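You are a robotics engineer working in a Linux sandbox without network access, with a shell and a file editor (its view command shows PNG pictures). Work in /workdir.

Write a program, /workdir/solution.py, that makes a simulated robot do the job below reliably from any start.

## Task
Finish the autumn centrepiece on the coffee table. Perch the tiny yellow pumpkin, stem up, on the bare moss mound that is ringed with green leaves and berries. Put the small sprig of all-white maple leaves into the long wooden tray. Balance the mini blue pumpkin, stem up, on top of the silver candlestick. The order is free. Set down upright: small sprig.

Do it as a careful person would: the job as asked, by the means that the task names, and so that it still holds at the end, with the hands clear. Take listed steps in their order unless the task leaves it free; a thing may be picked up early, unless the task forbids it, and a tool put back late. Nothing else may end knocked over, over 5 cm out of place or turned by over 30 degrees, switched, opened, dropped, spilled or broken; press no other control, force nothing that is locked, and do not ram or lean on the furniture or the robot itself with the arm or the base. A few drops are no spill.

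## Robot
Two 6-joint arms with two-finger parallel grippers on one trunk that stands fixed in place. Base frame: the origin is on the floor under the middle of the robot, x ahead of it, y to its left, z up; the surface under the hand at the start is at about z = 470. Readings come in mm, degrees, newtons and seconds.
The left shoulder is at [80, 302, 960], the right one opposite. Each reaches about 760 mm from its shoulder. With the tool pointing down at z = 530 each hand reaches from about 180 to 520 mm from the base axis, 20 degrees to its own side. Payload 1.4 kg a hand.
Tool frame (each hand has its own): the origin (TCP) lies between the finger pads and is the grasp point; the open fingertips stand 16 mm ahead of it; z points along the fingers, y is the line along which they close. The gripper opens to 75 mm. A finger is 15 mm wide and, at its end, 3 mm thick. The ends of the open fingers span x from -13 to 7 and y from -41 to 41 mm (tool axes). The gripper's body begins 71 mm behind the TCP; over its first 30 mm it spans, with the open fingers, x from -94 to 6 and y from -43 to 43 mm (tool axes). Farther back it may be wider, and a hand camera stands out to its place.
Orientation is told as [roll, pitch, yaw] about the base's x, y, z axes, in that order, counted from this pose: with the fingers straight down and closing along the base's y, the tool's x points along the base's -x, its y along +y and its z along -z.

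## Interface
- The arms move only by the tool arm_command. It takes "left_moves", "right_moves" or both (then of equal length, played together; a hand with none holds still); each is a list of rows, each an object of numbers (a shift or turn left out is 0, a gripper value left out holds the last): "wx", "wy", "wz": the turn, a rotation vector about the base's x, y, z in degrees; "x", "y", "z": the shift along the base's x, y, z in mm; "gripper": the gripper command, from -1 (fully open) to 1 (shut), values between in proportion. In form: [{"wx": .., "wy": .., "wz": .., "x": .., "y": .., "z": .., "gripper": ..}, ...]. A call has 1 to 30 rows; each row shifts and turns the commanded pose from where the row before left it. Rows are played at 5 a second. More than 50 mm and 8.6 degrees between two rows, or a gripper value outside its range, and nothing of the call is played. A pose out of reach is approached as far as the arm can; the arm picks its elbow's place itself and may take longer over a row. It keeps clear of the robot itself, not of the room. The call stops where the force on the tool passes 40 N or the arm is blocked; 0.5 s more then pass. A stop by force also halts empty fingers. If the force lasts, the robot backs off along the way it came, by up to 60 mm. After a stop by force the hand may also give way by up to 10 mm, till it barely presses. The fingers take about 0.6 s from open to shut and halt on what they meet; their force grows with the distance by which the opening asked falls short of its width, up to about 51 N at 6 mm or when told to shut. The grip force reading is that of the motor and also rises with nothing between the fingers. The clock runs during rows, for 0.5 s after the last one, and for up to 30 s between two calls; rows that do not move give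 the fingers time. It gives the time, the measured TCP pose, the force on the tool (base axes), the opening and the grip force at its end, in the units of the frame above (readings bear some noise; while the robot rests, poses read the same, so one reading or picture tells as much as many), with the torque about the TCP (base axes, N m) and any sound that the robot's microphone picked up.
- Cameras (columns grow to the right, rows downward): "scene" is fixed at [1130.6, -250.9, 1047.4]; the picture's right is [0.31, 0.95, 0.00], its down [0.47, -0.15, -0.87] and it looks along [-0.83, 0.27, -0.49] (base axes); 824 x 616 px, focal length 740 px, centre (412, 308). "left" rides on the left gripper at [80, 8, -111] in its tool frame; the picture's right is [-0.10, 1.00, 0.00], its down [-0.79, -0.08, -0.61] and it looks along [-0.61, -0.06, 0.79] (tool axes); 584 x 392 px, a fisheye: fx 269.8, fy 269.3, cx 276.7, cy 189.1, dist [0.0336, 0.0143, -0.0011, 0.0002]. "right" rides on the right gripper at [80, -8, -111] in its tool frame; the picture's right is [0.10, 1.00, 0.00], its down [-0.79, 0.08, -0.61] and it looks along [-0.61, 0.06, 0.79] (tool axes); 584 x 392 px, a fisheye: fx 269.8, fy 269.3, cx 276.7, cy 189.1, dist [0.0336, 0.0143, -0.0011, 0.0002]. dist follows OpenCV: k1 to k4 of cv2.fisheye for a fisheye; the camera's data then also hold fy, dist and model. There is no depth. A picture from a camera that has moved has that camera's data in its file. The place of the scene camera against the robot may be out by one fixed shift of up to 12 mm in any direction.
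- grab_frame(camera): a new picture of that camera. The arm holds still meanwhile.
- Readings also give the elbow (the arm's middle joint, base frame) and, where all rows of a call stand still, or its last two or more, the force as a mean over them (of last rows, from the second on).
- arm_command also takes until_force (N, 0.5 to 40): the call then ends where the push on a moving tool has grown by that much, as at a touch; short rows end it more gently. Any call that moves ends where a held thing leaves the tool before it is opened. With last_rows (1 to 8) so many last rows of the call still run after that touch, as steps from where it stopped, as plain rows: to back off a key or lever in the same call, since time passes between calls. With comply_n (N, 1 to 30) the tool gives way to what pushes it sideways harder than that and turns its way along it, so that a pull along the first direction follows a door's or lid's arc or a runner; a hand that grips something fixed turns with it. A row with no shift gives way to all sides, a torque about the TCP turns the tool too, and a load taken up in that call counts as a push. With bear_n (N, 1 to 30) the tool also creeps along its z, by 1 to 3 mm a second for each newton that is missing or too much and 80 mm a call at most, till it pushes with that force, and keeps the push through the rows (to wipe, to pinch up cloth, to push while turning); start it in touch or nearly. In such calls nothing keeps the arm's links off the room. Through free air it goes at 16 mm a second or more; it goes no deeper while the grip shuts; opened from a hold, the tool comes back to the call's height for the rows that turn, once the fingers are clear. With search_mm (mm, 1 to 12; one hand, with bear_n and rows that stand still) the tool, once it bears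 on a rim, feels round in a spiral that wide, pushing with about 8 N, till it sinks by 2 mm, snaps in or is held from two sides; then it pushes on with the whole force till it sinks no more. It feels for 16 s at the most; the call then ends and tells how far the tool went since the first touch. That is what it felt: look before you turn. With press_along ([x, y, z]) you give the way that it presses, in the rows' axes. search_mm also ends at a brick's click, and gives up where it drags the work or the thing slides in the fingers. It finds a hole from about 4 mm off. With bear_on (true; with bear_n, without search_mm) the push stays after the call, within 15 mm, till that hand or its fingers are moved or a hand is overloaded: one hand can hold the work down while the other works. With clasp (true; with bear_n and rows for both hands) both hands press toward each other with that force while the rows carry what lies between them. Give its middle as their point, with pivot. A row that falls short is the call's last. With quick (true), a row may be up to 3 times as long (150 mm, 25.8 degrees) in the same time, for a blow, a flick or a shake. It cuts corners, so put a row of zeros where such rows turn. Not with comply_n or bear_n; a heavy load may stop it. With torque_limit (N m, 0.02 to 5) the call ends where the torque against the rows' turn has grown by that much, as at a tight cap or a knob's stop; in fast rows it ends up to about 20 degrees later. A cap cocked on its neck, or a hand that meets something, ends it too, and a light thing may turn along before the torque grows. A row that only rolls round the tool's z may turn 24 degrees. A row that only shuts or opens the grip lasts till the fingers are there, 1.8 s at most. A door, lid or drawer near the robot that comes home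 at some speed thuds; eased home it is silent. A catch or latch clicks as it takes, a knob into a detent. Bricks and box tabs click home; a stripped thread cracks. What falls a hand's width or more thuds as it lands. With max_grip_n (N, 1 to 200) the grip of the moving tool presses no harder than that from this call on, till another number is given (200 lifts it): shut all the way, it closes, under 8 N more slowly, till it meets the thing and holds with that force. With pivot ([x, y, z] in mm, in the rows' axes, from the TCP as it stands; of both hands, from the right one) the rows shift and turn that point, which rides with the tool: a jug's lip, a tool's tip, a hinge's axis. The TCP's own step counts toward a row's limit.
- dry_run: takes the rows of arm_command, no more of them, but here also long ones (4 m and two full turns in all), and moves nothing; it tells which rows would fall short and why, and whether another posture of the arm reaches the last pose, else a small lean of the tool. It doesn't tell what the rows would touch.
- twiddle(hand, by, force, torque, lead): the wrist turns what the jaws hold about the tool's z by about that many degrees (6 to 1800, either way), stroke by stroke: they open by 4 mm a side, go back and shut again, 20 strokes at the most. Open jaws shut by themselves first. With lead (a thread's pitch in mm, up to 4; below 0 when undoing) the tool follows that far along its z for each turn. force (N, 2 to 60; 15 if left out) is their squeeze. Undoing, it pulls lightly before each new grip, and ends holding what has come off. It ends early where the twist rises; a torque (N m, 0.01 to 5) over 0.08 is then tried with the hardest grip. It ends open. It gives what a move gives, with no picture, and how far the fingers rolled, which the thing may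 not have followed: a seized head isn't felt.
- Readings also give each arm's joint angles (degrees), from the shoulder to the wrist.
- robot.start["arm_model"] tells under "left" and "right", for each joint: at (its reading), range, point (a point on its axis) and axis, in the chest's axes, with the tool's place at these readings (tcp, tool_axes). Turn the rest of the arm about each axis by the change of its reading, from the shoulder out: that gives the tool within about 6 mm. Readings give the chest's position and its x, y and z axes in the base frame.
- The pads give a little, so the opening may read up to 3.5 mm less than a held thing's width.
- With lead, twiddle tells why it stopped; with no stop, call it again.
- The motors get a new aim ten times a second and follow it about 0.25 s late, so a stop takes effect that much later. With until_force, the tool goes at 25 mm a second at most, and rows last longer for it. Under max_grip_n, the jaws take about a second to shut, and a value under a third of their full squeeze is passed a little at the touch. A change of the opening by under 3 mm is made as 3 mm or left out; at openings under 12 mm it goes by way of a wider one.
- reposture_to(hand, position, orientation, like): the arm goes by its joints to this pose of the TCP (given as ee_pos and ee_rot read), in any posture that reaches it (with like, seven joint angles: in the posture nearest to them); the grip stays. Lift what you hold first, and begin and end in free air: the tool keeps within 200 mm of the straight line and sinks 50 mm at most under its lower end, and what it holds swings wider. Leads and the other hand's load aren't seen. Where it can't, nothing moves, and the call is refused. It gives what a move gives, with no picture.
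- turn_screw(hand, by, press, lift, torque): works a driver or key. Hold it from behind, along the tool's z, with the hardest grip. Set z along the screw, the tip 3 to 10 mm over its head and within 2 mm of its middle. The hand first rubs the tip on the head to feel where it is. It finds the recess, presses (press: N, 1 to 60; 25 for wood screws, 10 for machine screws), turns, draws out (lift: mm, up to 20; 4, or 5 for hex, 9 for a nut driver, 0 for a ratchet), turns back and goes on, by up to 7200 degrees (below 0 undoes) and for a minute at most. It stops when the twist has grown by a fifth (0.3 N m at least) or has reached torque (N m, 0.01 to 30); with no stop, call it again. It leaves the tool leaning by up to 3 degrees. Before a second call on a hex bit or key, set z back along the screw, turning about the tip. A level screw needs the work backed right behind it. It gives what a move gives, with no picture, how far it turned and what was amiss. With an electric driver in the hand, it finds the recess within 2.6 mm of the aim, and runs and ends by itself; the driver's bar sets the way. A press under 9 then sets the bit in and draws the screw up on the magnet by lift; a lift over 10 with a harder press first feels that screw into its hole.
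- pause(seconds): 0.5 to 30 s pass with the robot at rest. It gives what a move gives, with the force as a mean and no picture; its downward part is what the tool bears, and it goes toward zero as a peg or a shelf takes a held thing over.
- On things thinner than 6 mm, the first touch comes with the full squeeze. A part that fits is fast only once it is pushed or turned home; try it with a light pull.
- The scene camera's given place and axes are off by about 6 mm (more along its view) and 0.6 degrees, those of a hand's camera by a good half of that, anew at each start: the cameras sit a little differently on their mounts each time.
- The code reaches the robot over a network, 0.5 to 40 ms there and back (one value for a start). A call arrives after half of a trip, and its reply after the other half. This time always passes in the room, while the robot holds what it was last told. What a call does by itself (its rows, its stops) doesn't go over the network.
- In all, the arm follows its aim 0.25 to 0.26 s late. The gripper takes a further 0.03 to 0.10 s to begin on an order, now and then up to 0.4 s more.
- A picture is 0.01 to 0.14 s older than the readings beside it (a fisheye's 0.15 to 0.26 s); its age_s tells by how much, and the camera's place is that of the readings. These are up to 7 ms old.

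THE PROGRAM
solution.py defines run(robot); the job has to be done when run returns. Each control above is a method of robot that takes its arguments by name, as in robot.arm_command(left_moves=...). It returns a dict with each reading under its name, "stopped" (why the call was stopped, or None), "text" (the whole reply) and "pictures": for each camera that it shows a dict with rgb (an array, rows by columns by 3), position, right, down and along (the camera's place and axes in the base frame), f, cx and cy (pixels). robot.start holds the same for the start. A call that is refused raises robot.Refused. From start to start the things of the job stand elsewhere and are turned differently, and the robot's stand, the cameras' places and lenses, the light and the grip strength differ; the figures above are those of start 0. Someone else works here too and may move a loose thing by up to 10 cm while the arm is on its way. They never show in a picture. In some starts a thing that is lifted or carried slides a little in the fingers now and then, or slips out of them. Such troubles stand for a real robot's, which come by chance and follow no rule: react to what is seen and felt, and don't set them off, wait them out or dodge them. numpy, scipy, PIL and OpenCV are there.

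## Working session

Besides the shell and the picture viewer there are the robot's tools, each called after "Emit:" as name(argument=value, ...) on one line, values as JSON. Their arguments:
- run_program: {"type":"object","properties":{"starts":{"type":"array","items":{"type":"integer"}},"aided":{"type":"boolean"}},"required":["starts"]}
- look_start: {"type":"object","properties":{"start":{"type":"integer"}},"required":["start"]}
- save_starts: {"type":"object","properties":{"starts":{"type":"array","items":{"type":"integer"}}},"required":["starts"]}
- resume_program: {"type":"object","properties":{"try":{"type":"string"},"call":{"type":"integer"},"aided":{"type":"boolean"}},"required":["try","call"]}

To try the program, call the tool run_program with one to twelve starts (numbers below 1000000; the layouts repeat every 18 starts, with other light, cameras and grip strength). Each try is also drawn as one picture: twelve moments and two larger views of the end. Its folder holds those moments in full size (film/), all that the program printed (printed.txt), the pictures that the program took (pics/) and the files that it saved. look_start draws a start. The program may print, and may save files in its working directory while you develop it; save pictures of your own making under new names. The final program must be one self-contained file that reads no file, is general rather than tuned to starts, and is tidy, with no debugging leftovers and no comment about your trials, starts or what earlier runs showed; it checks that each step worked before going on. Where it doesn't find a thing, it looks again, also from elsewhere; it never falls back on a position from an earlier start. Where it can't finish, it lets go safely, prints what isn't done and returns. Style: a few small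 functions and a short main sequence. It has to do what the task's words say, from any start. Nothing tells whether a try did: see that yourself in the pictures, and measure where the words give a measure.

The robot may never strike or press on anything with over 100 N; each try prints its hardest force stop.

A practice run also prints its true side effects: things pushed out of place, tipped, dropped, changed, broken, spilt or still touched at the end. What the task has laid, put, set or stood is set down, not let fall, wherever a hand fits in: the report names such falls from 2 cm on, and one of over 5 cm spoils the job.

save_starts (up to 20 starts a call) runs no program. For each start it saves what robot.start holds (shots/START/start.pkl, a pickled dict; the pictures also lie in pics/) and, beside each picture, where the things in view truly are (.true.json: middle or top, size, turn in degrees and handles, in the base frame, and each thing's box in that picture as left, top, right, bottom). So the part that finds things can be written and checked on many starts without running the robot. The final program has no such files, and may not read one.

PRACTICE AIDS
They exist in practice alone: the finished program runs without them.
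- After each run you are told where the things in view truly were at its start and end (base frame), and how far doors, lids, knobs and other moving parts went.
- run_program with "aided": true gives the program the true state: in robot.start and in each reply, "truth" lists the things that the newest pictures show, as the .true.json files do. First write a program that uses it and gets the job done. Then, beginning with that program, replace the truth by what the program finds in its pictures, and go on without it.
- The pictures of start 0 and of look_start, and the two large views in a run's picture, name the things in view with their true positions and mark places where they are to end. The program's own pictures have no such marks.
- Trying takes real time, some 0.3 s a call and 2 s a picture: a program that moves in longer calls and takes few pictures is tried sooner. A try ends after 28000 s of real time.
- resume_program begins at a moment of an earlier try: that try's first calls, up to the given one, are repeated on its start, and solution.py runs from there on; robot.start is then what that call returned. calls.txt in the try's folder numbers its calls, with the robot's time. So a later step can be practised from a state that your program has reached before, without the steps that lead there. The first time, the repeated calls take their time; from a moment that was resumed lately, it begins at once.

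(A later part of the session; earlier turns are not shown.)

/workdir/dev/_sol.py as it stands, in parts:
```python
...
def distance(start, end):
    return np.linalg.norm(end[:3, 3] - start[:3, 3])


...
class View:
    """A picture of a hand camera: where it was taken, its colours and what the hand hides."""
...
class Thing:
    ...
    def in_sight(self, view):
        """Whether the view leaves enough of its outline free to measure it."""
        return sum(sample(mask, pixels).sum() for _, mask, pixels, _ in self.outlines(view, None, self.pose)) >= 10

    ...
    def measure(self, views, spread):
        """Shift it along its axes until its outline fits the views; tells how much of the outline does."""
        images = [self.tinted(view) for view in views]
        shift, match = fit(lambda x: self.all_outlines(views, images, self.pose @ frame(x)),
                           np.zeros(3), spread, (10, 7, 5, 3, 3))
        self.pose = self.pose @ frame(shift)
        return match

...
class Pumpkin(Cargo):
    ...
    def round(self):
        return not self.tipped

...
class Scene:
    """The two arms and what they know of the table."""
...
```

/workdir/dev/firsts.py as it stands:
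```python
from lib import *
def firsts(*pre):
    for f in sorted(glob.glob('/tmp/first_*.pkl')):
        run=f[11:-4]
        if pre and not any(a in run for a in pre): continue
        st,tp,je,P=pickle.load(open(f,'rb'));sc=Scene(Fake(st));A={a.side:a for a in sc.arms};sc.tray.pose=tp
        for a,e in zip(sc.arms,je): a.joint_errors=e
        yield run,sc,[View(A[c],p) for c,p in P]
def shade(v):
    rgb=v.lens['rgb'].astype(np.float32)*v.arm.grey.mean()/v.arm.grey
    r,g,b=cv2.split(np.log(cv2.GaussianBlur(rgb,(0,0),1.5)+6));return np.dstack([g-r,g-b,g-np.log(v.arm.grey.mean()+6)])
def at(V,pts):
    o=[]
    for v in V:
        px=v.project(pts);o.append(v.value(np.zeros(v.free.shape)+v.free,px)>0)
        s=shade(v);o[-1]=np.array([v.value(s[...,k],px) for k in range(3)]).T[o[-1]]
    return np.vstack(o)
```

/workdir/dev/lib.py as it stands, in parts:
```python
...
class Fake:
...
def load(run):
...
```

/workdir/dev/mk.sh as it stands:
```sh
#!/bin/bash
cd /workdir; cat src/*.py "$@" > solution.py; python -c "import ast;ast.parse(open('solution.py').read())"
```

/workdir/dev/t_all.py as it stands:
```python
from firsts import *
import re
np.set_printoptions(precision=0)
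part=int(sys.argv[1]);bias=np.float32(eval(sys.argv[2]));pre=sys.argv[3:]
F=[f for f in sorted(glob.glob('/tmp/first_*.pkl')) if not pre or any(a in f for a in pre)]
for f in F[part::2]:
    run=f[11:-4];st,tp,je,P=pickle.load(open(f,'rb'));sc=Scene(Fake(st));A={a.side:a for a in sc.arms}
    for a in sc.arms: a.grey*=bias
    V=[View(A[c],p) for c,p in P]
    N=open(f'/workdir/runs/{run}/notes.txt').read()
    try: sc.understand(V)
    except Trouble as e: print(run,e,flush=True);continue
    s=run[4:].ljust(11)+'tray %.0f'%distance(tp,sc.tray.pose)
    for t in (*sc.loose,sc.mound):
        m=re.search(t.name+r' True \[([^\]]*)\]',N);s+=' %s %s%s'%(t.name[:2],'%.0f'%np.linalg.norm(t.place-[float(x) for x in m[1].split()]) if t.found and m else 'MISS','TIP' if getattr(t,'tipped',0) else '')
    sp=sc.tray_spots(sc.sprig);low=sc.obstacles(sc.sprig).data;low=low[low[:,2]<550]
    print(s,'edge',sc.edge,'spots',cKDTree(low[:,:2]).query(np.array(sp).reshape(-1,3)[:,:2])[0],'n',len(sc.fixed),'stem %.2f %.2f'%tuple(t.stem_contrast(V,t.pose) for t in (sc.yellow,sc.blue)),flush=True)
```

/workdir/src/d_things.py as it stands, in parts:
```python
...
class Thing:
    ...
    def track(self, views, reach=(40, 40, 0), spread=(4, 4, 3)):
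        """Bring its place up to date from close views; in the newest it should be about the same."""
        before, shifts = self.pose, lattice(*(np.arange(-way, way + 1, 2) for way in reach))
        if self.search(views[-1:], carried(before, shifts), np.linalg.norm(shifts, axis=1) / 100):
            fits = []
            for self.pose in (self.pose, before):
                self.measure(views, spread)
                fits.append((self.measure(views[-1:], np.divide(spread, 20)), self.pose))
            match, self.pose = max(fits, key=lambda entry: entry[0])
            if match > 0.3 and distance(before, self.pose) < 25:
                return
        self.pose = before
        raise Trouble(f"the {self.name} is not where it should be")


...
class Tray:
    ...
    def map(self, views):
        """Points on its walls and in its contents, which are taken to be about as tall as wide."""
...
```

```bash
cd /workdir/dev; cat > t_x.py <<'E'
from lib import *
R={}
for d in sorted(glob.glob('/workdir/runs/02[3569]_start*')):
    if not os.path.exists(d+'/poses.pkl'): continue
    L=pickle.load(open(d+'/log.pkl','rb'));P=pickle.load(open(d+'/poses.pkl','rb'))
    sc=Scene(Fake(L[0][2]));TH={t.name:t for t in(*sc.loose,sc.mound)};prev={}
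    for j,(k,name,pose,hand,cam,free) in enumerate(P):
        if name not in('moss mound','candlestick'): continue
        c=L[k][1]['camera'];p=L[k][2]['pictures'][c];v=View.__new__(View);v.lens=p;v.camera=cam;v.hand=hand;v.arm=sc.arms[c=='right']
        v.rgb=cv2.GaussianBlur(p['rgb']/v.arm.grey,(0,0),.8)
        v.free=np.unpackbits(free)[:392*584].reshape(392,584);th=TH[name]
        if name in prev and k-prev[name][0]<4:
            V=prev[name][2]+[v];th.pose=prev[name][1]
            if th.in_sight(v):
                th.measure(V,(4,4,3));p0=th.pose;row=[]
                for f in (20,12,8):
                    th.pose=p0;row+=[th.measure([v],np.divide((4,4,3),f)),distance(p0,th.pose)]
                R.setdefault(name,[]).append(row)
                if row[0]<.5: print(d[-9:],k,name,np.round(row,2).tolist())
        else: V=[v]
        prev[name]=(k,pose,V)
for n,r in R.items(): print(n,len(r),np.percentile(r,[0,5,50,95,100],axis=0).round(2).tolist())
E
python t_x.py
```

```text
start2001 77 moss mound [0.36, 0.15, 0.5, 0.38, 0.5, 0.72]
start2003 78 moss mound [0.24, 0.18, 0.32, 0.49, 0.52, 1.03]
start2039 187 moss mound [0.32, 0.18, 0.32, 0.52, 0.68, 1.37]
moss mound 56 [[0.24, 0.01, 0.32, 0.03, 0.5, 0.05], [0.51, 0.03, 0.57, 0.04, 0.74, 0.07], [0.84, 0.08, 0.84, 0.17, 0.84, 0.24], [0.97, 0.24, 0.97, 0.58, 1.0, 1.04], [1.0, 0.31, 1.0, 0.84, 1.0, 1.37]]
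candlestick 56 [[0.62, 0.02, 0.64, 0.04, 0.62, 0.05], [0.65, 0.03, 0.7, 0.05, 0.69, 0.08], [0.88, 0.1, 0.88, 0.18, 0.88, 0.28], [0.97, 0.38, 0.97, 0.69, 0.97, 0.94], [1.0, 0.44, 1.0, 1.14, 1.0, 1.44]]
```

```bash
cd /workdir; sed -i 's/np.divide(spread, 20)/np.divide(spread, 8)/' src/d_things.py; dev/mk.sh; python - <<'E'
import ast,re,collections
s=open('/workdir/solution.py').read();t=ast.parse(s)
defs=set();uses=collections.Counter()
for n in ast.walk(t):
    if isinstance(n,(ast.FunctionDef,ast.ClassDef)): defs.add(n.name)
    if isinstance(n,ast.alias): defs.add(n.asname or n.name)
    if isinstance(n,ast.Name): (defs.add(n.id) if isinstance(n.ctx,ast.Store) else uses.update([n.id]))
    if isinstance(n,ast.Attribute): (defs.add(n.attr) if isinstance(n.ctx,ast.Store) else uses.update([n.attr]))
print('unused',[d for d in defs if not uses[d]])
F=sorted(((n.end_lineno-n.lineno+1,n.name) for n in ast.walk(t) if isinstance(n,ast.FunctionDef)),reverse=True);print(len(F),F[:8])
print(len(s.split('\n')),max(map(len,s.split('\n'))))
E
grep -n "#" solution.py | grep -v -- "-----"; grep -n "open(\|pickle\|truth\|print(" solution.py; tail -c 200 solution.py | od -c | tail -3
```

```text
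unused ['_', 'run']
129 [(25, 'bring'), (24, 'fit'), (23, 'calibrate_joints'), (21, 'set_down'), (21, 'pick_up'), (20, 'plan'), (19, 'find'), (17, 'run')]
1201 120
253:# log(green / red), log(green / blue) and log(brightness), all against the gripper's grey
583:    # the foot of each leaf's blade and its three main tips
588:    # tilt and spin in which it comes to rest if it falls over: on its leaves' faces or on their edges
726:# the outline of an open finger as its camera sees it: start, end and the way outward
788:# balls (x, y, z, radius) that fill a finger, from its pad on, and the rest of the hand
862:# x, y, z, yaw and tilt of the left hand; the right one mirrors them
1001:# an arm, its grip on a thing, and the stances in which it has to hold the thing, from first to last
1179:        print(f"Trouble: {trouble}.")
1200:        print(f"Not done: the {thing.name} is not {f'on the {support.name}' if support else 'in the tray'}.")
0000260       e   l   s   e       '   i   n       t   h   e       t   r
0000300   a   y   '   }   .   "   )  \n
0000310
```

```bash
cd /workdir/dev; (python t_all.py 0 '[1,1,1]' > /tmp/a0.txt 2>&1 & python t_all.py 1 '[1,1,1]' > /tmp/a1.txt 2>&1; wait); cat /tmp/a0.txt /tmp/a1.txt | wc -l; grep -c "MISS\|TIP\|rror" /tmp/a0.txt /tmp/a1.txt; grep "MISS\|TIP\|rror\|not" /tmp/a?.txt | cut -c1-160; head -3 /tmp/a0.txt
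```

```text
54
/tmp/a0.txt:5
/tmp/a1.txt:5
/tmp/a0.txt:start54    tray 1 wh MISS ye MISS bl MISS ca MISS mo MISS edge 225 spots [76. 66. 56. 50. 47. 46.] n 6796 stem 0.38 1.22
/tmp/a0.txt:start63    tray 0 wh MISS ye MISS bl MISS ca MISS mo MISS edge 340 spots [76. 68. 59. 51. 46. 45.] n 7485 stem 0.49 1.14
/tmp/a0.txt:start65    tray 0 wh MISS ye MISS bl MISS ca MISS mo MISS edge 185 spots [69. 64. 57. 46. 45.] n 6902 stem 0.67 1.35
/tmp/a0.txt:start68    tray 0 wh MISS ye MISS bl MISS ca MISS mo MISS edge 235 spots [72. 66. 62. 46. 44. 44.] n 8671 stem 0.54 1.28
/tmp/a0.txt:start70    tray 0 wh MISS ye MISS bl MISS ca MISS mo MISS edge 185 spots [72. 62. 61. 46. 45. 43.] n 6954 stem 0.55 1.20
/tmp/a1.txt:start57    tray 0 wh MISS ye MISS bl MISS ca MISS mo MISS edge 235 spots [74. 67. 57. 51. 46. 43.] n 6813 stem 0.50 1.31
/tmp/a1.txt:start64    tray 0 wh MISS ye MISS bl MISS ca MISS mo MISS edge 135 spots [76. 65. 61. 51. 46. 45.] n 7889 stem 0.50 1.29
/tmp/a1.txt:start67    tray 0 wh MISS ye MISS bl MISS ca MISS mo MISS edge 185 spots [76. 67. 61. 51. 46. 45.] n 7522 stem 0.60 1.22
/tmp/a1.txt:start69    tray 0 wh MISS ye MISS bl MISS ca MISS mo MISS edge 285 spots [76. 67. 61. 51. 51. 49.] n 7461 stem 0.60 1.25
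/tmp/a1.txt:start71    tray 0 wh MISS ye MISS bl MISS ca MISS mo MISS edge 235 spots [70. 64. 60. 42.] n 7344 stem 0.65 1.33
start54    tray 1 wh MISS ye MISS bl MISS ca MISS mo MISS edge 225 spots [76. 66. 56. 50. 47. 46.] n 6796 stem 0.38 1.22
start63    tray 0 wh MISS ye MISS bl MISS ca MISS mo MISS edge 340 spots [76. 68. 59. 51. 46. 45.] n 7485 stem 0.49 1.14
start65    tray 0 wh MISS ye MISS bl MISS ca MISS mo MISS edge 185 spots [69. 64. 57. 46. 45.] n 6902 stem 0.67 1.35
```

```bash
cd /workdir/dev; grep -m2 "white sprig" ../runs/015_start54/notes.txt; sed -i "s/r' True \\\\\[/r' (?:True )?\\\\[/" t_all.py; grep -n "re.search" t_all.py | cut -c1-90; (python t_all.py 0 '[1,1,1]' 015_ > /tmp/a0.txt 2>&1 & python t_all.py 1 '[1,1,1]' 015_ > /tmp/a1.txt 2>&1; wait); cut -c1-60 /tmp/a0.txt /tmp/a1.txt; cd ..; dev/mk.sh; md5sum solution.py
```

```text
26    white sprig [273.9 201.8 470.1] 0.52 0.60
26 > plan white sprig
15:        m=re.search(t.name+r' (?:True )?\[([^\]]*)\]',N);s+=' %s %s%s'%(t.name[:2],'%.0
start54    tray 1 wh 0 ye 1 bl 0 ca 0 mo 1 edge 225 spots [7
start63    tray 0 wh 0 ye 0 bl 0 ca 0 mo 0 edge 340 spots [7
start65    tray 0 wh 0 ye 0 bl 0 ca 0 mo 0 edge 185 spots [6
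start68    tray 0 wh 0 ye 0 bl 0 ca 0 mo 0 edge 235 spots [7
start70    tray 0 wh 0 ye 0 bl 0 ca 0 mo 0 edge 185 spots [7
start57    tray 0 wh 0 ye 0 bl 0 ca 0 mo 0 edge 235 spots [7
start64    tray 0 wh 0 ye 0 bl 0 ca 0 mo 0 edge 135 spots [7
start67    tray 0 wh 0 ye 0 bl 0 ca 0 mo 0 edge 185 spots [7
start69    tray 0 wh 0 ye 0 bl 0 ca 0 mo 0 edge 285 spots [7
start71    tray 0 wh 0 ye 0 bl 0 ca 0 mo 0 edge 235 spots [7
6ac48ccd24abe8d7b43c1ae89f17802c  solution.py
```

Emit:
run_program(starts=[30006,41007,52010,63011,74012,85013,96014,107015,118016,129017,140018,151019])

```text
start 30006: the program ran to its end; ended at 336 s after 188 calls; force stops 0; side effects: none; picture: runs/030_start30006/film.png
truly, at the start (base frame, mm): tiny yellow pumpkin middle [322.0, 397.0, 494.0], turned 176.0 degrees; moss mound with leaves and berries middle [463.0, 269.0, 538.0], turned -90.0 degrees; white leaf pick middle [293.0, 188.0, 530.0], turned 100.0 degrees; mini pumpkin middle [299.0, 9.0, 500.0], turned -13.0 degrees; candlestick middle [291.0, -251.0, 540.0], turned -171.0 degrees; pine cone middle [395.0, 298.0, 502.0], turned 160.0 degrees; large acorn middle [384.0, 239.0, 491.0], turned 53.0 degrees; pine cone middle [396.0, 185.0, 502.0], turned -90.0 degrees; small mint pumpkin middle [463.0, -148.0, 567.0], turned -90.0 degrees; pearl pumpkin middle [453.0, -25.0, 548.0], turned -90.0 degrees; pine cone middle [540.0, 302.0, 502.0], turned 50.0 degrees; pine cone middle [539.0, 195.0, 502.0], turned 0.0 degrees; pine cone middle [385.0, -59.0, 497.0], turned -40.0 degrees; pine cone middle [396.0, -100.0, 502.0], turned 10.0 degrees; pine cone middle [386.0, 14.0, 499.0], turned -90.0 degrees; pine cone middle [399.0, 55.0, 502.0],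 turned -40.0 degrees
truly, at the end (base frame, mm): tiny yellow pumpkin middle [474.0, 266.0, 568.0], turned 110.0 degrees; moss mound with leaves and berries middle [465.0, 274.0, 538.0], turned -97.0 degrees; white leaf pick middle [446.0, 127.0, 538.0], turned 53.0 degrees; mini pumpkin middle [290.0, -252.0, 640.0], turned -3.0 degrees; candlestick middle [291.0, -251.0, 540.0], turned -171.0 degrees; pine cone middle [395.0, 298.0, 502.0], turned 160.0 degrees; pine cone middle [404.0, -320.0, 502.0], turned 110.0 degrees; large acorn middle [384.0, 239.0, 491.0], turned 53.0 degrees; large acorn middle [388.0, -262.0, 491.0], turned 127.0 degrees; pine cone middle [540.0, 302.0, 502.0], turned 50.0 degrees; pine cone middle [396.0, 185.0, 502.0], turned -90.0 degrees; pine cone middle [532.0, -324.0, 502.0], turned -50.0 degrees; pine cone middle [399.0, -200.0, 502.0], turned 60.0 degrees
Trouble: the white sprig is not where it should be.

start 41007: the program ran to its end; ended at 251 s after 152 calls; force stops 0; side effects: none; picture: runs/030_start41007/film.png
truly, at the start (base frame, mm): tiny yellow pumpkin middle [429.0, 395.0, 494.0], turned -115.0 degrees; moss mound with leaves and berries middle [579.0, 401.0, 538.0], turned -90.0 degrees; white leaf pick middle [341.0, 257.0, 530.0], turned 8.0 degrees; mini pumpkin middle [285.0, 33.0, 500.0], turned -50.0 degrees; candlestick middle [399.0, 51.0, 540.0], turned -74.0 degrees; small mint pumpkin middle [579.0, -16.0, 567.0], turned -90.0 degrees; large acorn middle [500.0, 371.0, 491.0], turned 53.0 degrees; pine cone middle [512.0, 31.0, 502.0], turned 10.0 degrees; pine cone middle [511.0, 430.0, 502.0], turned 160.0 degrees; pine cone middle [501.0, 73.0, 497.0], turned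 -40.0 degrees; pine cone middle [512.0, 317.0, 502.0], turned -90.0 degrees; pine cone middle [515.0, -68.0, 502.0], turned 60.0 degrees; pearl pumpkin middle [569.0, 106.0, 548.0], turned -90.0 degrees; large acorn middle [504.0, -130.0, 491.0], turned 127.0 degrees; pine cone middle [502.0, 146.0, 499.0], turned -90.0 degrees; low moss mound with white leaves middle [589.0, -14.0, 541.0], turned -90.0 degrees
truly, at the end (base frame, mm): tiny yellow pumpkin middle [586.0, 393.0, 568.0], turned -147.0 degrees; moss mound with leaves and berries middle [579.0, 401.0, 538.0], turned -90.0 degrees; white leaf pick middle [570.0, 252.0, 538.0], turned 13.0 degrees; centre tray top [581.0, 117.0, 478.0], turned -90.0 degrees; mini pumpkin middle [401.0, 49.0, 640.0], turned -30.0 degrees; candlestick middle [399.0, 51.0, 540.0], turned -74.0 degrees; pine cone middle [511.0, 430.0, 502.0], turned 160.0 degrees; large acorn middle [500.0, 371.0, 491.0], turned 53.0 degrees; pine cone middle [512.0, 317.0, 502.0], turned -90.0 degrees

start 52010: the program ran to its end; ended at 257 s after 150 calls; force stops 0; side effects: none; picture: runs/030_start52010/film.png
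truly, at the start (base frame, mm): tiny yellow pumpkin middle [365.0, 165.0, 494.0], turned -44.0 degrees; moss mound with leaves and berries middle [529.0, 29.0, 538.0], turned -90.0 degrees; white leaf pick middle [346.0, -132.0, 530.0], turned -106.0 degrees; centre tray top [531.0, -255.0, 478.0], turned -90.0 degrees; mini pumpkin middle [369.0, -263.0, 500.0], turned 58.0 degrees; candlestick middle [247.0, -286.0, 540.0], turned -164.0 degrees; pine cone middle [461.0, 58.0, 502.0], turned 160.0 degrees; large acorn middle [450.0, -1.0, 491.0], turned 53.0 degrees; pine cone middle [462.0, -55.0, 502.0], turned -90.0 degrees; pearl pumpkin middle [519.0, -266.0, 548.0], turned -90.0 degrees; pine cone middle [452.0, -226.0, 499.0], turned -90.0 degrees; pine cone middle [465.0, -185.0, 502.0], turned -40.0 degrees; pine cone middle [451.0, -299.0, 497.0], turned -40.0 degrees; small mint pumpkin middle [529.0, -388.0, 567.0], turned -90.0 degrees; pine cone middle [606.0, 62.0, 502.0], turned 50.0 degrees; pine cone middle [462.0, -341.0, 502.0], turned 10.0 degrees
truly, at the end (base frame, mm): tiny yellow pumpkin middle [533.0, 20.0, 568.0], turned -45.0 degrees; moss mound with leaves and berries middle [529.0, 29.0, 538.0], turned -90.0 degrees; white leaf pick middle [519.0, -116.0, 538.0], turned -27.0 degrees; centre tray top [531.0, -255.0, 478.0], turned -90.0 degrees; mini pumpkin middle [247.0, -288.0, 640.0], turned 137.0 degrees; candlestick middle [247.0, -286.0, 540.0], turned -164.0 degrees; large acorn middle [454.0, -502.0, 491.0], turned 127.0 degrees; pine cone middle [465.0, -440.0, 502.0], turned 60.0 degrees; small mint pumpkin middle [529.0, -388.0, 567.0], turned -90.0 degrees; pine cone middle [470.0, -560.0, 502.0], turned 110.0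 degrees; pine cone middle [462.0, -341.0, 502.0], turned 10.0 degrees; pine cone middle [451.0, -299.0, 497.0], turned -40.0 degrees; low moss mound with white leaves middle [539.0, -386.0, 541.0], turned -90.0 degrees; pearl pumpkin middle [519.0, -266.0, 548.0], turned -90.0 degrees; pine cone middle [452.0, -226.0, 499.0], turned -90.0 degrees; pine cone middle [598.0, -565.0, 502.0], turned -50.0 degrees

start 63011: the program ran to its end; ended at 253 s after 152 calls; force stops 0; side effects: none; picture: runs/030_start63011/film.png
truly, at the start (base frame, mm): tiny yellow pumpkin middle [256.0, 435.0, 494.0], turned -25.0 degrees; moss mound with leaves and berries middle [529.0, 433.0, 538.0], turned -90.0 degrees; white leaf pick middle [296.0, 324.0, 530.0], turned -16.0 degrees; mini pumpkin middle [301.0, 167.0, 500.0], turned 175.0 degrees; candlestick middle [298.0, -43.0, 540.0], turned 127.0 degrees; pine cone middle [461.0, 462.0, 502.0], turned 160.0 degrees; large acorn middle [450.0, 403.0, 491.0], turned 53.0 degrees; pine cone middle [462.0, 349.0, 502.0], turned -90.0 degrees; small mint pumpkin middle [529.0, 16.0, 567.0], turned -90.0 degrees; pine cone middle [465.0, 219.0, 502.0], turned -40.0 degrees; pine cone middle [606.0, 466.0, 502.0], turned 50.0 degrees; pine cone middle [462.0, 64.0, 502.0], turned 10.0 degrees; pine cone middle [605.0, 359.0, 502.0], turned 0.0 degrees; pine cone middle [451.0, 105.0, 497.0], turned -40.0 degrees; pine cone middle [465.0, -36.0, 502.0], turned 60.0 degrees; pine cone middle [452.0, 178.0, 499.0], turned -90.0 degrees
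truly, at the end (base frame, mm): tiny yellow pumpkin middle [533.0, 426.0, 568.0], turned -147.0 degrees; moss mound with leaves and berries middle [529.0, 433.0, 538.0], turned -90.0 degrees; white leaf pick middle [508.0, 285.0, 538.0], turned -8.0 degrees; centre tray top [531.0, 149.0, 478.0], turned -90.0 degrees; mini pumpkin middle [298.0, -47.0, 640.0], turned 146.0 degrees; candlestick middle [298.0, -43.0, 540.0], turned 127.0 degrees; pine cone middle [461.0, 462.0, 502.0], turned 160.0 degrees; large acorn middle [450.0, 403.0, 491.0], turned 53.0 degrees; pine cone middle [462.0, 349.0, 502.0], turned -90.0 degrees; pine cone middle [606.0, 466.0, 502.0], turned 50.0 degrees; pine cone middle [465.0, 219.0, 502.0], turned -40.0 degrees

start 74012: the program ran to its end; ended at 332 s after 184 calls; force stops 0; side effects: none; picture: runs/030_start74012/film.png
truly, at the start (base frame, mm): tiny yellow pumpkin middle [268.0, 26.0, 494.0], turned -43.0 degrees; moss mound with leaves and berries middle [579.0, 20.0, 538.0], turned -90.0 degrees; white leaf pick middle [326.0, -161.0, 530.0], turned 42.0 degrees; mini pumpkin middle [299.0, -287.0, 500.0], turned -119.0 degrees; candlestick middle [345.0, -427.0, 540.0], turned -38.0 degrees; large acorn middle [500.0, -10.0, 491.0], turned 53.0 degrees; pine cone middle [511.0, 49.0, 502.0], turned 160.0 degrees; pine cone middle [512.0, -64.0, 502.0], turned -90.0 degrees; small mint pumpkin middle [579.0, -397.0, 567.0], turned -90.0 degrees; pine cone middle [501.0, -308.0, 497.0], turned -40.0 degrees; pine cone middle [512.0, -349.0, 502.0], turned 10.0 degrees; pearl pumpkin middle [569.0, -274.0, 548.0], turned -90.0 degrees; pine cone middle [502.0, -235.0, 499.0], turned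 -90.0 degrees; pine cone middle [515.0, -449.0, 502.0], turned 60.0 degrees; pine cone middle [515.0, -194.0, 502.0], turned -40.0 degrees; large acorn middle [504.0, -511.0, 491.0], turned 127.0 degrees
truly, at the end (base frame, mm): tiny yellow pumpkin middle [587.0, 12.0, 568.0], turned 25.0 degrees; moss mound with leaves and berries middle [579.0, 20.0, 538.0], turned -90.0 degrees; white leaf pick middle [565.0, -132.0, 538.0], turned 22.0 degrees; mini pumpkin middle [345.0, -428.0, 640.0], turned -139.0 degrees; candlestick middle [345.0, -427.0, 540.0], turned -38.0 degrees; large acorn middle [504.0, -511.0, 491.0], turned 127.0 degrees; pine cone middle [515.0, -449.0, 502.0], turned 60.0 degrees; small mint pumpkin middle [579.0, -397.0, 567.0], turned -90.0 degrees; pine cone middle [520.0, -569.0, 502.0], turned 110.0 degrees; pine cone middle [512.0, -349.0, 502.0], turned 10.0 degrees; pine cone middle [501.0, -308.0, 497.0], turned -40.0 degrees; low moss mound with white leaves middle [589.0, -395.0, 541.0], turned -90.0 degrees; pearl pumpkin middle [569.0, -274.0, 548.0], turned -90.0 degrees; pine cone middle [502.0, -235.0, 499.0], turned -90.0 degrees
Trouble: the white sprig is not where it should be.

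start 85013: the program ran to its end; ended at 314 s after 182 calls; force stops 0; side effects: none; picture: runs/030_start85013/film.png
truly, at the start (base frame, mm): tiny yellow pumpkin middle [296.0, 446.0, 494.0], turned 163.0 degrees; moss mound with leaves and berries middle [579.0, 396.0, 538.0], turned -90.0 degrees; white leaf pick middle [329.0, 314.0, 530.0], turned 7.0 degrees; mini pumpkin middle [277.0, 132.0, 500.0], turned 174.0 degrees; candlestick middle [297.0, 16.0, 540.0], turned 121.0 degrees; pine cone middle [501.0, 68.0, 497.0], turned -40.0 degrees; large acorn middle [500.0, 366.0, 491.0], turned 53.0 degrees; pine cone middle [511.0, 425.0, 502.0], turned 160.0 degrees; pine cone middle [512.0, 27.0, 502.0], turned 10.0 degrees; pine cone middle [502.0, 141.0, 499.0], turned -90.0 degrees; pine cone middle [512.0, 312.0, 502.0], turned -90.0 degrees; small mint pumpkin middle [579.0, -21.0, 567.0], turned -90.0 degrees; pearl pumpkin middle [569.0, 102.0, 548.0], turned -90.0 degrees; pine cone middle [515.0, -73.0, 502.0], turned 60.0 degrees; pine cone middle [515.0, 182.0, 502.0], turned -40.0 degrees; large acorn middle [504.0, -135.0, 491.0], turned 127.0 degrees
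truly, at the end (base frame, mm): tiny yellow pumpkin middle [584.0, 386.0, 568.0], turned 75.0 degrees; moss mound with leaves and berries middle [579.0, 396.0, 538.0], turned -90.0 degrees; white leaf pick middle [565.0, 250.0, 538.0], turned 3.0 degrees; centre tray top [581.0, 112.0, 478.0], turned -90.0 degrees; mini pumpkin middle [293.0, 18.0, 640.0], turned 166.0 degrees; candlestick middle [297.0, 16.0, 540.0], turned 121.0 degrees; pine cone middle [511.0, 425.0, 502.0], turned 160.0 degrees; large acorn middle [500.0, 366.0, 491.0], turned 53.0 degrees; pine cone middle [512.0, 312.0, 502.0], turned -90.0 degrees
Trouble: the white sprig is not where it should be.

start 96014: the program ran to its end; ended at 249 s after 149 calls; force stops 0; side effects: none; picture: runs/030_start96014/film.png
truly, at the start (base frame, mm): tiny yellow pumpkin middle [456.0, 236.0, 494.0], turned -114.0 degrees; moss mound with leaves and berries middle [579.0, 108.0, 538.0], turned -90.0 degrees; white leaf pick middle [358.0, -64.0, 530.0], turned -35.0 degrees; centre tray top [581.0, -176.0, 478.0], turned -90.0 degrees; mini pumpkin middle [422.0, -177.0, 500.0], turned -101.0 degrees; candlestick middle [332.0, -339.0, 540.0], turned 20.0 degrees; pine cone middle [501.0, -220.0, 497.0], turned -40.0 degrees; small mint pumpkin middle [579.0, -309.0, 567.0], turned -90.0 degrees; pearl pumpkin middle [569.0, -187.0, 548.0], turned -90.0 degrees; pine cone middle [502.0, -147.0, 499.0], turned -90.0 degrees; pine cone middle [512.0, -262.0, 502.0], turned 10.0 degrees; pine cone middle [515.0, -106.0, 502.0], turned -40.0 degrees; pine cone middle [515.0, -361.0, 502.0], turned 60.0 degrees; low moss mound with white leaves middle [589.0, -307.0, 541.0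], turned -90.0 degrees; centrepiece tray middle [581.0, -176.0, 492.0], turned -90.0 degrees; large acorn middle [504.0, -423.0, 491.0], turned 127.0 degrees
truly, at the end (base frame, mm): tiny yellow pumpkin middle [581.0, 102.0, 568.0], turned -136.0 degrees; moss mound with leaves and berries middle [579.0, 108.0, 538.0], turned -90.0 degrees; white leaf pick middle [565.0, -40.0, 538.0], turned -26.0 degrees; mini pumpkin middle [330.0, -340.0, 640.0], turned -151.0 degrees; candlestick middle [332.0, -339.0, 540.0], turned 20.0 degrees; pine cone middle [520.0, -481.0, 502.0], turned 110.0 degrees; large acorn middle [504.0, -423.0, 491.0], turned 127.0 degrees; pine cone middle [515.0, -361.0, 502.0], turned 60.0 degrees; small mint pumpkin middle [579.0, -309.0, 567.0], turned -90.0 degrees; pine cone middle [512.0, -262.0, 502.0], turned 10.0 degrees; low moss mound with white leaves middle [589.0, -307.0, 541.0], turned -90.0 degrees; pine cone middle [501.0, -220.0, 497.0], turned -40.0 degrees

start 107015: the program ran to its end; ended at 533 s after 310 calls; force stops 0; side effects: none; picture: runs/030_start107015/film.png
truly, at the start (base frame, mm): tiny yellow pumpkin middle [356.0, -103.0, 494.0], turned 88.0 degrees; moss mound with leaves and berries middle [529.0, 32.0, 538.0], turned -90.0 degrees; white leaf pick middle [252.0, -124.0, 530.0], turned 0.0 degrees; centre tray top [531.0, -252.0, 478.0], turned -90.0 degrees; mini pumpkin middle [294.0, -264.0, 500.0], turned -86.0 degrees; candlestick middle [302.0, -459.0, 540.0], turned -40.0 degrees; small mint pumpkin middle [529.0, -385.0, 567.0], turned -90.0 degrees; pine cone middle [462.0, -337.0, 502.0], turned 10.0 degrees; pine cone middle [465.0, -437.0, 502.0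], turned 60.0 degrees; pine cone middle [451.0, -296.0, 497.0], turned -40.0 degrees; pearl pumpkin middle [519.0, -262.0, 548.0], turned -90.0 degrees; large acorn middle [454.0, -499.0, 491.0], turned 127.0 degrees; low moss mound with white leaves middle [539.0, -383.0, 541.0], turned -90.0 degrees; pine cone middle [452.0, -223.0, 499.0], turned -90.0 degrees; pine cone middle [470.0, -557.0, 502.0], turned 110.0 degrees; pine cone middle [465.0, -182.0, 502.0], turned -40.0 degrees
truly, at the end (base frame, mm): tiny yellow pumpkin middle [538.0, 23.0, 568.0], turned 107.0 degrees; moss mound with leaves and berries middle [530.0, 31.0, 538.0], turned -90.0 degrees; white leaf pick middle [521.0, -118.0, 538.0], turned 21.0 degrees; centre tray top [531.0, -252.0, 478.0], turned -90.0 degrees; mini pumpkin middle [300.0, -458.0, 640.0], turned -145.0 degrees; candlestick middle [302.0, -459.0, 540.0], turned -39.0 degrees; large acorn middle [454.0, -499.0, 491.0], turned 127.0 degrees; pine cone middle [465.0, -437.0, 502.0], turned 60.0 degrees; small mint pumpkin middle [529.0, -385.0, 567.0], turned -90.0 degrees; pine cone middle [470.0, -557.0, 502.0], turned 110.0 degrees; pine cone middle [462.0, -337.0, 502.0], turned 10.0 degrees; pine cone middle [451.0, -296.0, 497.0], turned -40.0 degrees; low moss mound with white leaves middle [539.0, -383.0, 541.0], turned -90.0 degrees; pearl pumpkin middle [519.0, -262.0, 548.0], turned -90.0 degrees; pine cone middle [452.0, -223.0, 499.0], turned -90.0 degrees; pine cone middle [605.0, -442.0, 502.0], turned -100.0 degrees
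Trouble: the blue pumpkin met nothing to stand on.
Trouble: the blue pumpkin met nothing to stand on.
Trouble: the blue pumpkin has to be taken anew.

start 118016: the program ran to its end; ended at 329 s after 186 calls; force stops 0; side effects: none; picture: runs/030_start118016/film.png
truly, at the start (base frame, mm): tiny yellow pumpkin middle [365.0, 165.0, 494.0], turned -44.0 degrees; moss mound with leaves and berries middle [529.0, 29.0, 538.0], turned -90.0 degrees; white leaf pick middle [346.0, -132.0, 530.0], turned -106.0 degrees; mini pumpkin middle [369.0, -263.0, 500.0], turned 58.0 degrees; candlestick middle [247.0, -286.0, 540.0], turned -164.0 degrees; small mint pumpkin middle [529.0, -388.0, 567.0], turned -90.0 degrees; pearl pumpkin middle [519.0, -265.0, 548.0], turned -90.0 degrees; pine cone middle [451.0, -299.0, 497.0], turned -40.0 degrees; pine cone middle [462.0, -340.0, 502.0], turned 10.0 degrees; pine cone middle [452.0, -226.0, 499.0], turned -90.0 degrees; pine cone middle [461.0, 58.0, 502.0], turned 160.0 degrees; pine cone middle [465.0, -440.0, 502.0], turned 60.0 degrees; large acorn middle [450.0, -1.0, 491.0], turned 53.0 degrees; pine cone middle [465.0, -185.0, 502.0], turned -40.0 degrees; low moss mound with white leaves middle [539.0, -386.0, 541.0], turned -90.0 degrees; pine cone middle [462.0, -55.0, 502.0], turned -90.0 degrees
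truly, at the end (base frame, mm): tiny yellow pumpkin middle [532.0, 21.0, 568.0], turned -55.0 degrees; moss mound with leaves and berries middle [529.0, 29.0, 538.0], turned -90.0 degrees; white leaf pick middle [540.0, -122.0, 538.0], turned 141.0 degrees; mini pumpkin middle [242.0, -288.0, 640.0], turned 104.0 degrees; candlestick middle [247.0, -286.0, 540.0], turned -164.0 degrees; large acorn middle [454.0, -502.0, 491.0], turned 127.0 degrees; pine cone middle [465.0, -440.0, 502.0], turned 60.0 degrees; small mint pumpkin middle [529.0, -388.0, 567.0], turned -90.0 degrees; pine cone middle [470.0, -560.0, 502.0], turned 110.0 degrees; pine cone middle [462.0, -340.0, 502.0], turned 10.0 degrees; pine cone middle [451.0, -299.0, 497.0], turned -40.0 degrees; low moss mound with white leaves middle [539.0, -386.0, 541.0], turned -90.0 degrees; pearl pumpkin middle [519.0, -265.0, 548.0], turned -90.0 degrees; pine cone middle [452.0, -226.0, 499.0], turned -90.0 degrees; pine cone middle [598.0, -564.0, 502.0], turned -50.0 degrees; pine cone middle [605.0, -445.0, 502.0], turned -100.0 degrees
Trouble: the blue pumpkin is not where it should be.

start 129017: the program ran to its end; ended at 252 s after 154 calls; force stops 0; side effects: none; picture: runs/030_start129017/film.png
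truly, at the start (base frame, mm): tiny yellow pumpkin middle [256.0, 435.0, 494.0], turned -25.0 degrees; moss mound with leaves and berries middle [529.0, 433.0, 538.0], turned -90.0 degrees; white leaf pick middle [296.0, 324.0, 530.0], turned -16.0 degrees; mini pumpkin middle [301.0, 167.0, 500.0], turned 175.0 degrees; candlestick middle [298.0, -43.0, 540.0], turned 127.0 degrees; small mint pumpkin middle [529.0, 16.0, 567.0], turned -90.0 degrees; large acorn middle [450.0, 403.0, 491.0], turned 53.0 degrees; pine cone middle [462.0, 349.0, 502.0], turned -90.0 degrees; pine cone middle [461.0, 462.0, 502.0], turned 160.0 degrees; pine cone middle [462.0, 64.0, 502.0], turned 10.0 degrees; pine cone middle [465.0, -36.0, 502.0], turned 60.0 degrees; pine cone middle [451.0, 105.0, 497.0], turned -40.0 degrees; large acorn middle [454.0, -98.0, 491.0], turned 127.0 degrees; pearl pumpkin middle [519.0, 139.0, 548.0], turned -90.0 degrees; pine cone middle [452.0, 178.0, 499.0], turned -90.0 degrees; pine cone middle [465.0, 219.0, 502.0], turned -40.0 degrees
truly, at the end (base frame, mm): tiny yellow pumpkin middle [532.0, 427.0, 568.0], turned -135.0 degrees; moss mound with leaves and berries middle [529.0, 433.0, 538.0], turned -90.0 degrees; white leaf pick middle [512.0, 285.0, 538.0], turned -8.0 degrees; centre tray top [531.0, 149.0, 478.0], turned -90.0 degrees; mini pumpkin middle [298.0, -46.0, 640.0], turned 145.0 degrees; candlestick middle [298.0, -43.0, 540.0], turned 127.0 degrees; pine cone middle [461.0, 462.0, 502.0], turned 160.0 degrees; large acorn middle [450.0, 403.0, 491.0], turned 53.0 degrees; pine cone middle [462.0, 349.0, 502.0], turned -90.0 degrees; pine cone middle [606.0, 466.0, 502.0], turned 50.0 degrees; pine cone middle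 [465.0, 219.0, 502.0], turned -40.0 degrees

start 140018: the program ran to its end; ended at 272 s after 157 calls; force stops 0; side effects: none; picture: runs/030_start140018/film.png
truly, at the start (base frame, mm): tiny yellow pumpkin middle [268.0, 26.0, 494.0], turned -43.0 degrees; moss mound with leaves and berries middle [579.0, 20.0, 538.0], turned -90.0 degrees; white leaf pick middle [326.0, -161.0, 530.0], turned 42.0 degrees; mini pumpkin middle [299.0, -287.0, 500.0], turned -119.0 degrees; candlestick middle [345.0, -427.0, 540.0], turned -38.0 degrees; small mint pumpkin middle [579.0, -397.0, 567.0], turned -90.0 degrees; pine cone middle [501.0, -308.0, 497.0], turned -40.0 degrees; pine cone middle [512.0, -349.0, 502.0], turned 10.0 degrees; pine cone middle [502.0, -235.0, 499.0], turned -90.0 degrees; pearl pumpkin middle [569.0, -274.0, 548.0], turned -90.0 degrees; pine cone middle [515.0, -449.0, 502.0], turned 60.0 degrees; pine cone middle [515.0, -194.0, 502.0], turned -40.0 degrees; large acorn middle [504.0, -511.0, 491.0], turned 127.0 degrees; low moss mound with white leaves middle [589.0, -395.0, 541.0], turned -90.0 degrees; large acorn middle [500.0, -10.0, 491.0], turned 53.0 degrees; pine cone middle [512.0, -64.0, 502.0], turned -90.0 degrees
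truly, at the end (base frame, mm): tiny yellow pumpkin middle [586.0, 11.0, 568.0], turned 12.0 degrees; moss mound with leaves and berries middle [579.0, 20.0, 538.0], turned -90.0 degrees; white leaf pick middle [554.0, -518.0, 538.0], turned 13.0 degrees; centre tray top [581.0, -264.0, 478.0], turned -90.0 degrees; mini pumpkin middle [345.0, -429.0, 640.0], turned -150.0 degrees; candlestick middle [345.0, -427.0, 540.0], turned -38.0 degrees; large acorn middle [504.0, -511.0, 491.0], turned 127.0 degrees; pine cone middle [515.0, -449.0, 502.0], turned 60.0 degrees; small mint pumpkin middle [579.0, -397.0, 567.0], turned -90.0 degrees; pine cone middle [520.0, -569.0, 502.0], turned 110.0 degrees; pine cone middle [512.0, -349.0, 502.0], turned 10.0 degrees; pine cone middle [501.0, -308.0, 497.0], turned -40.0 degrees; low moss mound with white leaves middle [589.0, -395.0, 541.0], turned -90.0 degrees; pearl pumpkin middle [569.0, -274.0, 548.0], turned -90.0 degrees; pine cone middle [502.0, -235.0, 499.0], turned -90.0 degrees

start 151019: the program ran to its end; ended at 249 s after 153 calls; force stops 0; side effects: none; picture: runs/030_start151019/film.png
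truly, at the start (base frame, mm): tiny yellow pumpkin middle [296.0, 446.0, 494.0], turned 163.0 degrees; moss mound with leaves and berries middle [579.0, 396.0, 538.0], turned -90.0 degrees; white leaf pick middle [329.0, 314.0, 530.0], turned 7.0 degrees; mini pumpkin middle [277.0, 132.0, 500.0], turned 174.0 degrees; candlestick middle [297.0, 16.0, 540.0], turned 121.0 degrees; pine cone middle [501.0, 68.0, 497.0], turned -40.0 degrees; pine cone middle [512.0, 27.0, 502.0], turned 10.0 degrees; small mint pumpkin middle [579.0, -21.0, 567.0], turned -90.0 degrees; pine cone middle [502.0, 141.0, 499.0], turned -90.0 degrees; pine cone middle [515.0, -73.0, 502.0], turned 60.0 degrees; pearl pumpkin middle [569.0, 102.0, 548.0], turned -90.0 degrees; large acorn middle [504.0, -135.0, 491.0], turned 127.0 degrees; pine cone middle [515.0, 182.0, 502.0], turned -40.0 degrees; pine cone middle [512.0, 312.0, 502.0], turned -90.0 degrees; large acorn middle [500.0, 366.0, 491.0], turned 53.0 degrees; low moss mound with white leaves middle [589.0, -19.0, 541.0], turned -90.0 degrees
truly, at the end (base frame, mm): tiny yellow pumpkin middle [582.0, 388.0, 568.0], turned 62.0 degrees; moss mound with leaves and berries middle [579.0, 396.0, 538.0], turned -90.0 degrees; white leaf pick middle [616.0, 205.0, 538.0], turned 13.0 degrees; centre tray top [581.0, 112.0, 478.0], turned -90.0 degrees; mini pumpkin middle [295.0, 14.0, 640.0], turned 174.0 degrees; candlestick middle [297.0, 16.0, 540.0], turned 121.0 degrees; pine cone middle [511.0, 425.0, 502.0], turned 160.0 degrees; large acorn middle [500.0, 366.0, 491.0], turned 53.0 degrees; pine cone middle [512.0, 312.0, 502.0], turned -90.0 degrees
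```

```bash
cd /workdir/runs/030_start107015; ls | head; ls pics | grep png | tr '\n' ' ' | cut -c1-1500; echo; sed -n '100,150p' calls.txt | cut -c1-200
```

```text
calls.txt
film
film.png
pics
printed.txt
solution.py
000_left.png 000_right.png 000_scene.png 005_right.png 008_right.png 010_right.png 013_right.png 015_right.png 018_right.png 022_left.png 024_left.png 027_left.png 029_left.png 032_left.png 035_left.png 042_right.png 045_right.png 047_right.png 049_right.png 053_right.png 056_right.png 058_right.png 060_right.png 062_right.png 075_right.png 082_left.png 084_left.png 086_left.png 088_left.png 092_left.png 094_left.png 097_left.png 099_left.png 101_left.png 113_left.png 118_right.png 120_right.png 123_right.png 125_right.png 128_right.png 131_right.png 133_right.png 135_right.png 137_right.png 154_right.png 156_right.png 158_right.png 160_right.png 163_right.png 165_right.png 168_left.png 171_left.png 173_left.png 175_left.png 177_left.png 180_left.png 183_right.png 185_right.png 187_right.png 190_right.png 206_right.png 208_right.png 210_right.png 212_right.png 214_right.png 217_right.png 220_left.png 222_left.png 224_left.png 227_left.png 229_left.png 231_left.png 236_right.png 238_right.png 240_right.png 242_right.png 257_right.png 259_right.png 261_right.png 264_right.png 266_right.png 268_right.png 271_left.png 273_left.png 276_left.png 278_left.png 280_left.png 282_left.png 288_right.png 290_right.png 292_right.png 294_right.png 297_right.png 300_right.png 302_right.png 304_right.png 307_right.png 319_right.png 323_right.png 325_right.png 328_right.png 330_right.png 332_right.png 334_right.png 337_left.png 339_left.png 341_left.png 344_left.png 346_left.png 348_left.png 

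100 183.6 s arm_command
101 183.6 s grab_frame
102 185.1 s arm_command
103 185.2 s grab_frame
104 187.5 s arm_command
105 189.0 s arm_command
106 189.0 s grab_frame
107 195.0 s arm_command
108 195.0 s grab_frame
109 196.9 s arm_command
110 197.0 s grab_frame
111 198.8 s arm_command
112 198.8 s grab_frame
113 200.6 s arm_command
114 200.7 s grab_frame
115 201.7 s arm_command
116 202.7 s arm_command
117 203.6 s arm_command
118 204.5 s arm_command
119 205.5 s arm_command
120 206.4 s arm_command
121 207.3 s arm_command
122 208.3 s arm_command
123 209.2 s arm_command
124 210.2 s arm_command
125 211.1 s arm_command
126 212.0 s arm_command
127 214.2 s arm_command
128 217.9 s arm_command
129 218.0 s grab_frame
130 222.2 s arm_command
131 222.2 s grab_frame
132 225.4 s arm_command
133 225.5 s grab_frame
134 228.7 s arm_command
135 228.7 s grab_frame
136 232.2 s arm_command
137 232.2 s grab_frame
138 237.3 s arm_command
139 237.3 s grab_frame
140 240.7 s arm_command
141 243.3 s arm_command
142 243.3 s grab_frame
143 247.6 s arm_command
144 247.6 s grab_frame
145 250.8 s arm_command
146 250.9 s grab_frame
147 254.1 s arm_command
148 254.1 s grab_frame
149 257.6 s arm_command
150 257.6 s grab_frame
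```

View /workdir/runs/030_start107015/film.png

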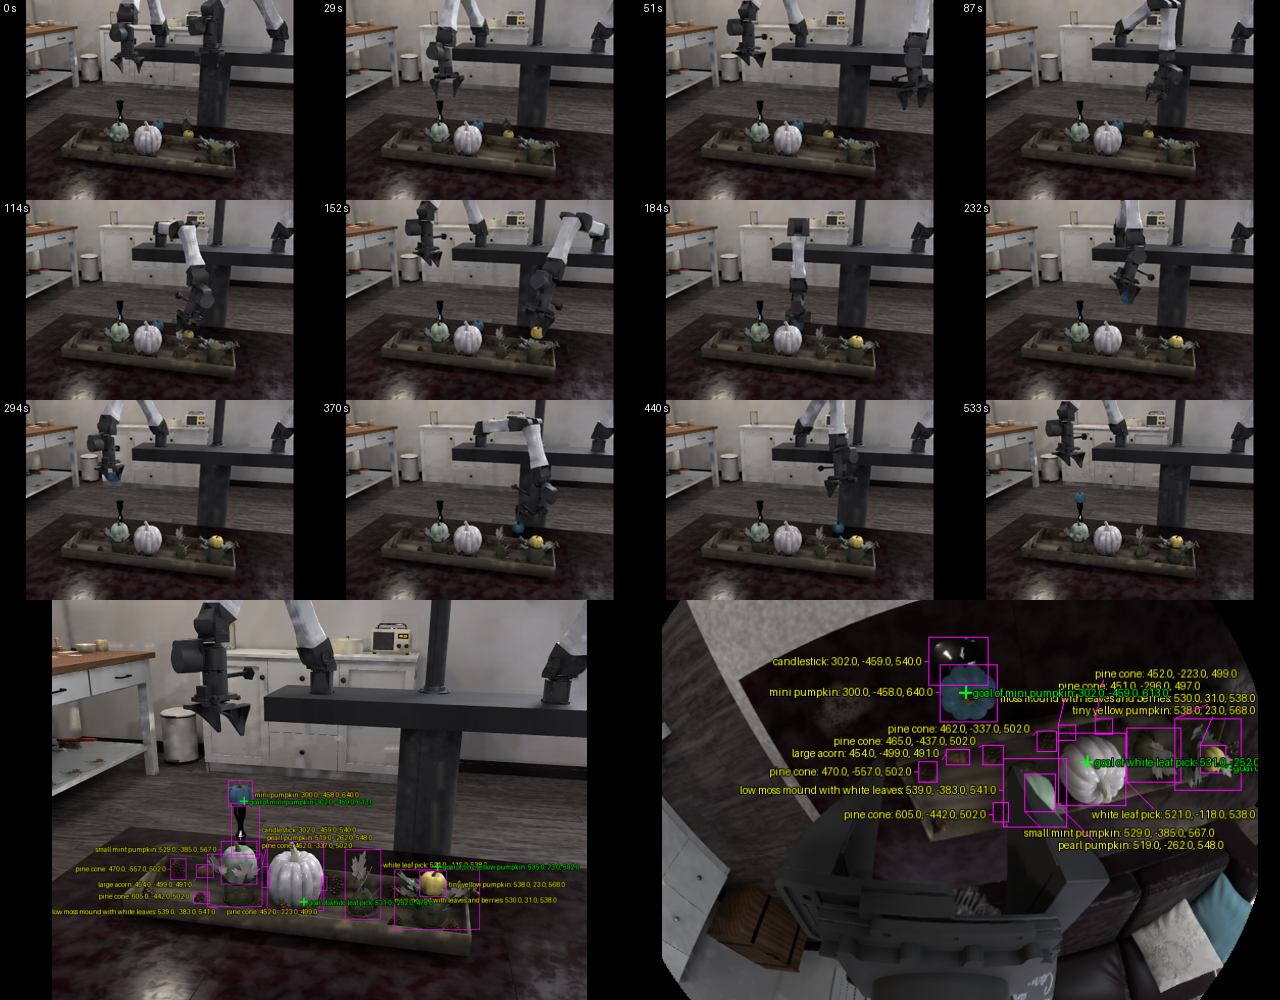

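```bash
cd /workdir; cp solution.py /tmp/sol_030.py; cp -r src /tmp/src_030; dev/mk.sh dev/tap.py
```

```text
(no output)
```

Emit:
run_program(starts=[107015], aided=true)

```text
start 107015: the program ran to its end; ended at 423 s after 239 calls; force stops 0; side effects: none; picture: runs/031_start107015/film.png
truly, at the start (base frame, mm): tiny yellow pumpkin middle [356.0, -103.0, 494.0], turned 88.0 degrees; moss mound with leaves and berries middle [529.0, 32.0, 538.0], turned -90.0 degrees; white leaf pick middle [252.0, -124.0, 530.0], turned 0.0 degrees; centre tray top [531.0, -252.0, 478.0], turned -90.0 degrees; mini pumpkin middle [294.0, -264.0, 500.0], turned -86.0 degrees; candlestick middle [302.0, -459.0, 540.0], turned -40.0 degrees; small mint pumpkin middle [529.0, -385.0, 567.0], turned -90.0 degrees; pine cone middle [462.0, -337.0, 502.0], turned 10.0 degrees; pine cone middle [465.0, -437.0, 502.0], turned 60.0 degrees; pine cone middle [451.0, -296.0, 497.0], turned -40.0 degrees; pearl pumpkin middle [519.0, -262.0, 548.0], turned -90.0 degrees; large acorn middle [454.0, -499.0, 491.0], turned 127.0 degrees; low moss mound with white leaves middle [539.0, -383.0, 541.0], turned -90.0 degrees; pine cone middle [452.0, -223.0, 499.0], turned -90.0 degrees; pine cone middle [470.0, -557.0, 502.0], turned 110.0 degrees; pine cone middle [465.0, -182.0, 502.0], turned -40.0 degrees
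truly, at the end (base frame, mm): tiny yellow pumpkin middle [537.0, 24.0, 568.0], turned 107.0 degrees; moss mound with leaves and berries middle [529.0, 32.0, 538.0], turned -90.0 degrees; white leaf pick middle [517.0, -120.0, 538.0], turned 21.0 degrees; centre tray top [531.0, -252.0, 478.0], turned -90.0 degrees; mini pumpkin middle [297.0, -459.0, 640.0], turned -125.0 degrees; candlestick middle [302.0, -459.0, 540.0], turned -40.0 degrees; large acorn middle [454.0, -499.0, 491.0], turned 127.0 degrees; pine cone middle [465.0, -437.0, 502.0], turned 60.0 degrees; small mint pumpkin middle [529.0, -385.0, 567.0], turned -90.0 degrees; pine cone middle [470.0, -557.0, 502.0], turned 110.0 degrees; pine cone middle [462.0, -337.0, 502.0], turned 10.0 degrees; pine cone middle [451.0, -296.0, 497.0], turned -40.0 degrees; low moss mound with white leaves middle [539.0, -383.0, 541.0], turned -90.0 degrees; pearl pumpkin middle [519.0, -262.0, 548.0], turned -90.0 degrees; pine cone middle [452.0, -223.0, 499.0], turned -90.0 degrees; pine cone middle [598.0, -561.0, 502.0], turned -50.0 degrees
Trouble: the white sprig is not where it should be.
Trouble: the blue pumpkin met nothing to stand on.
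```

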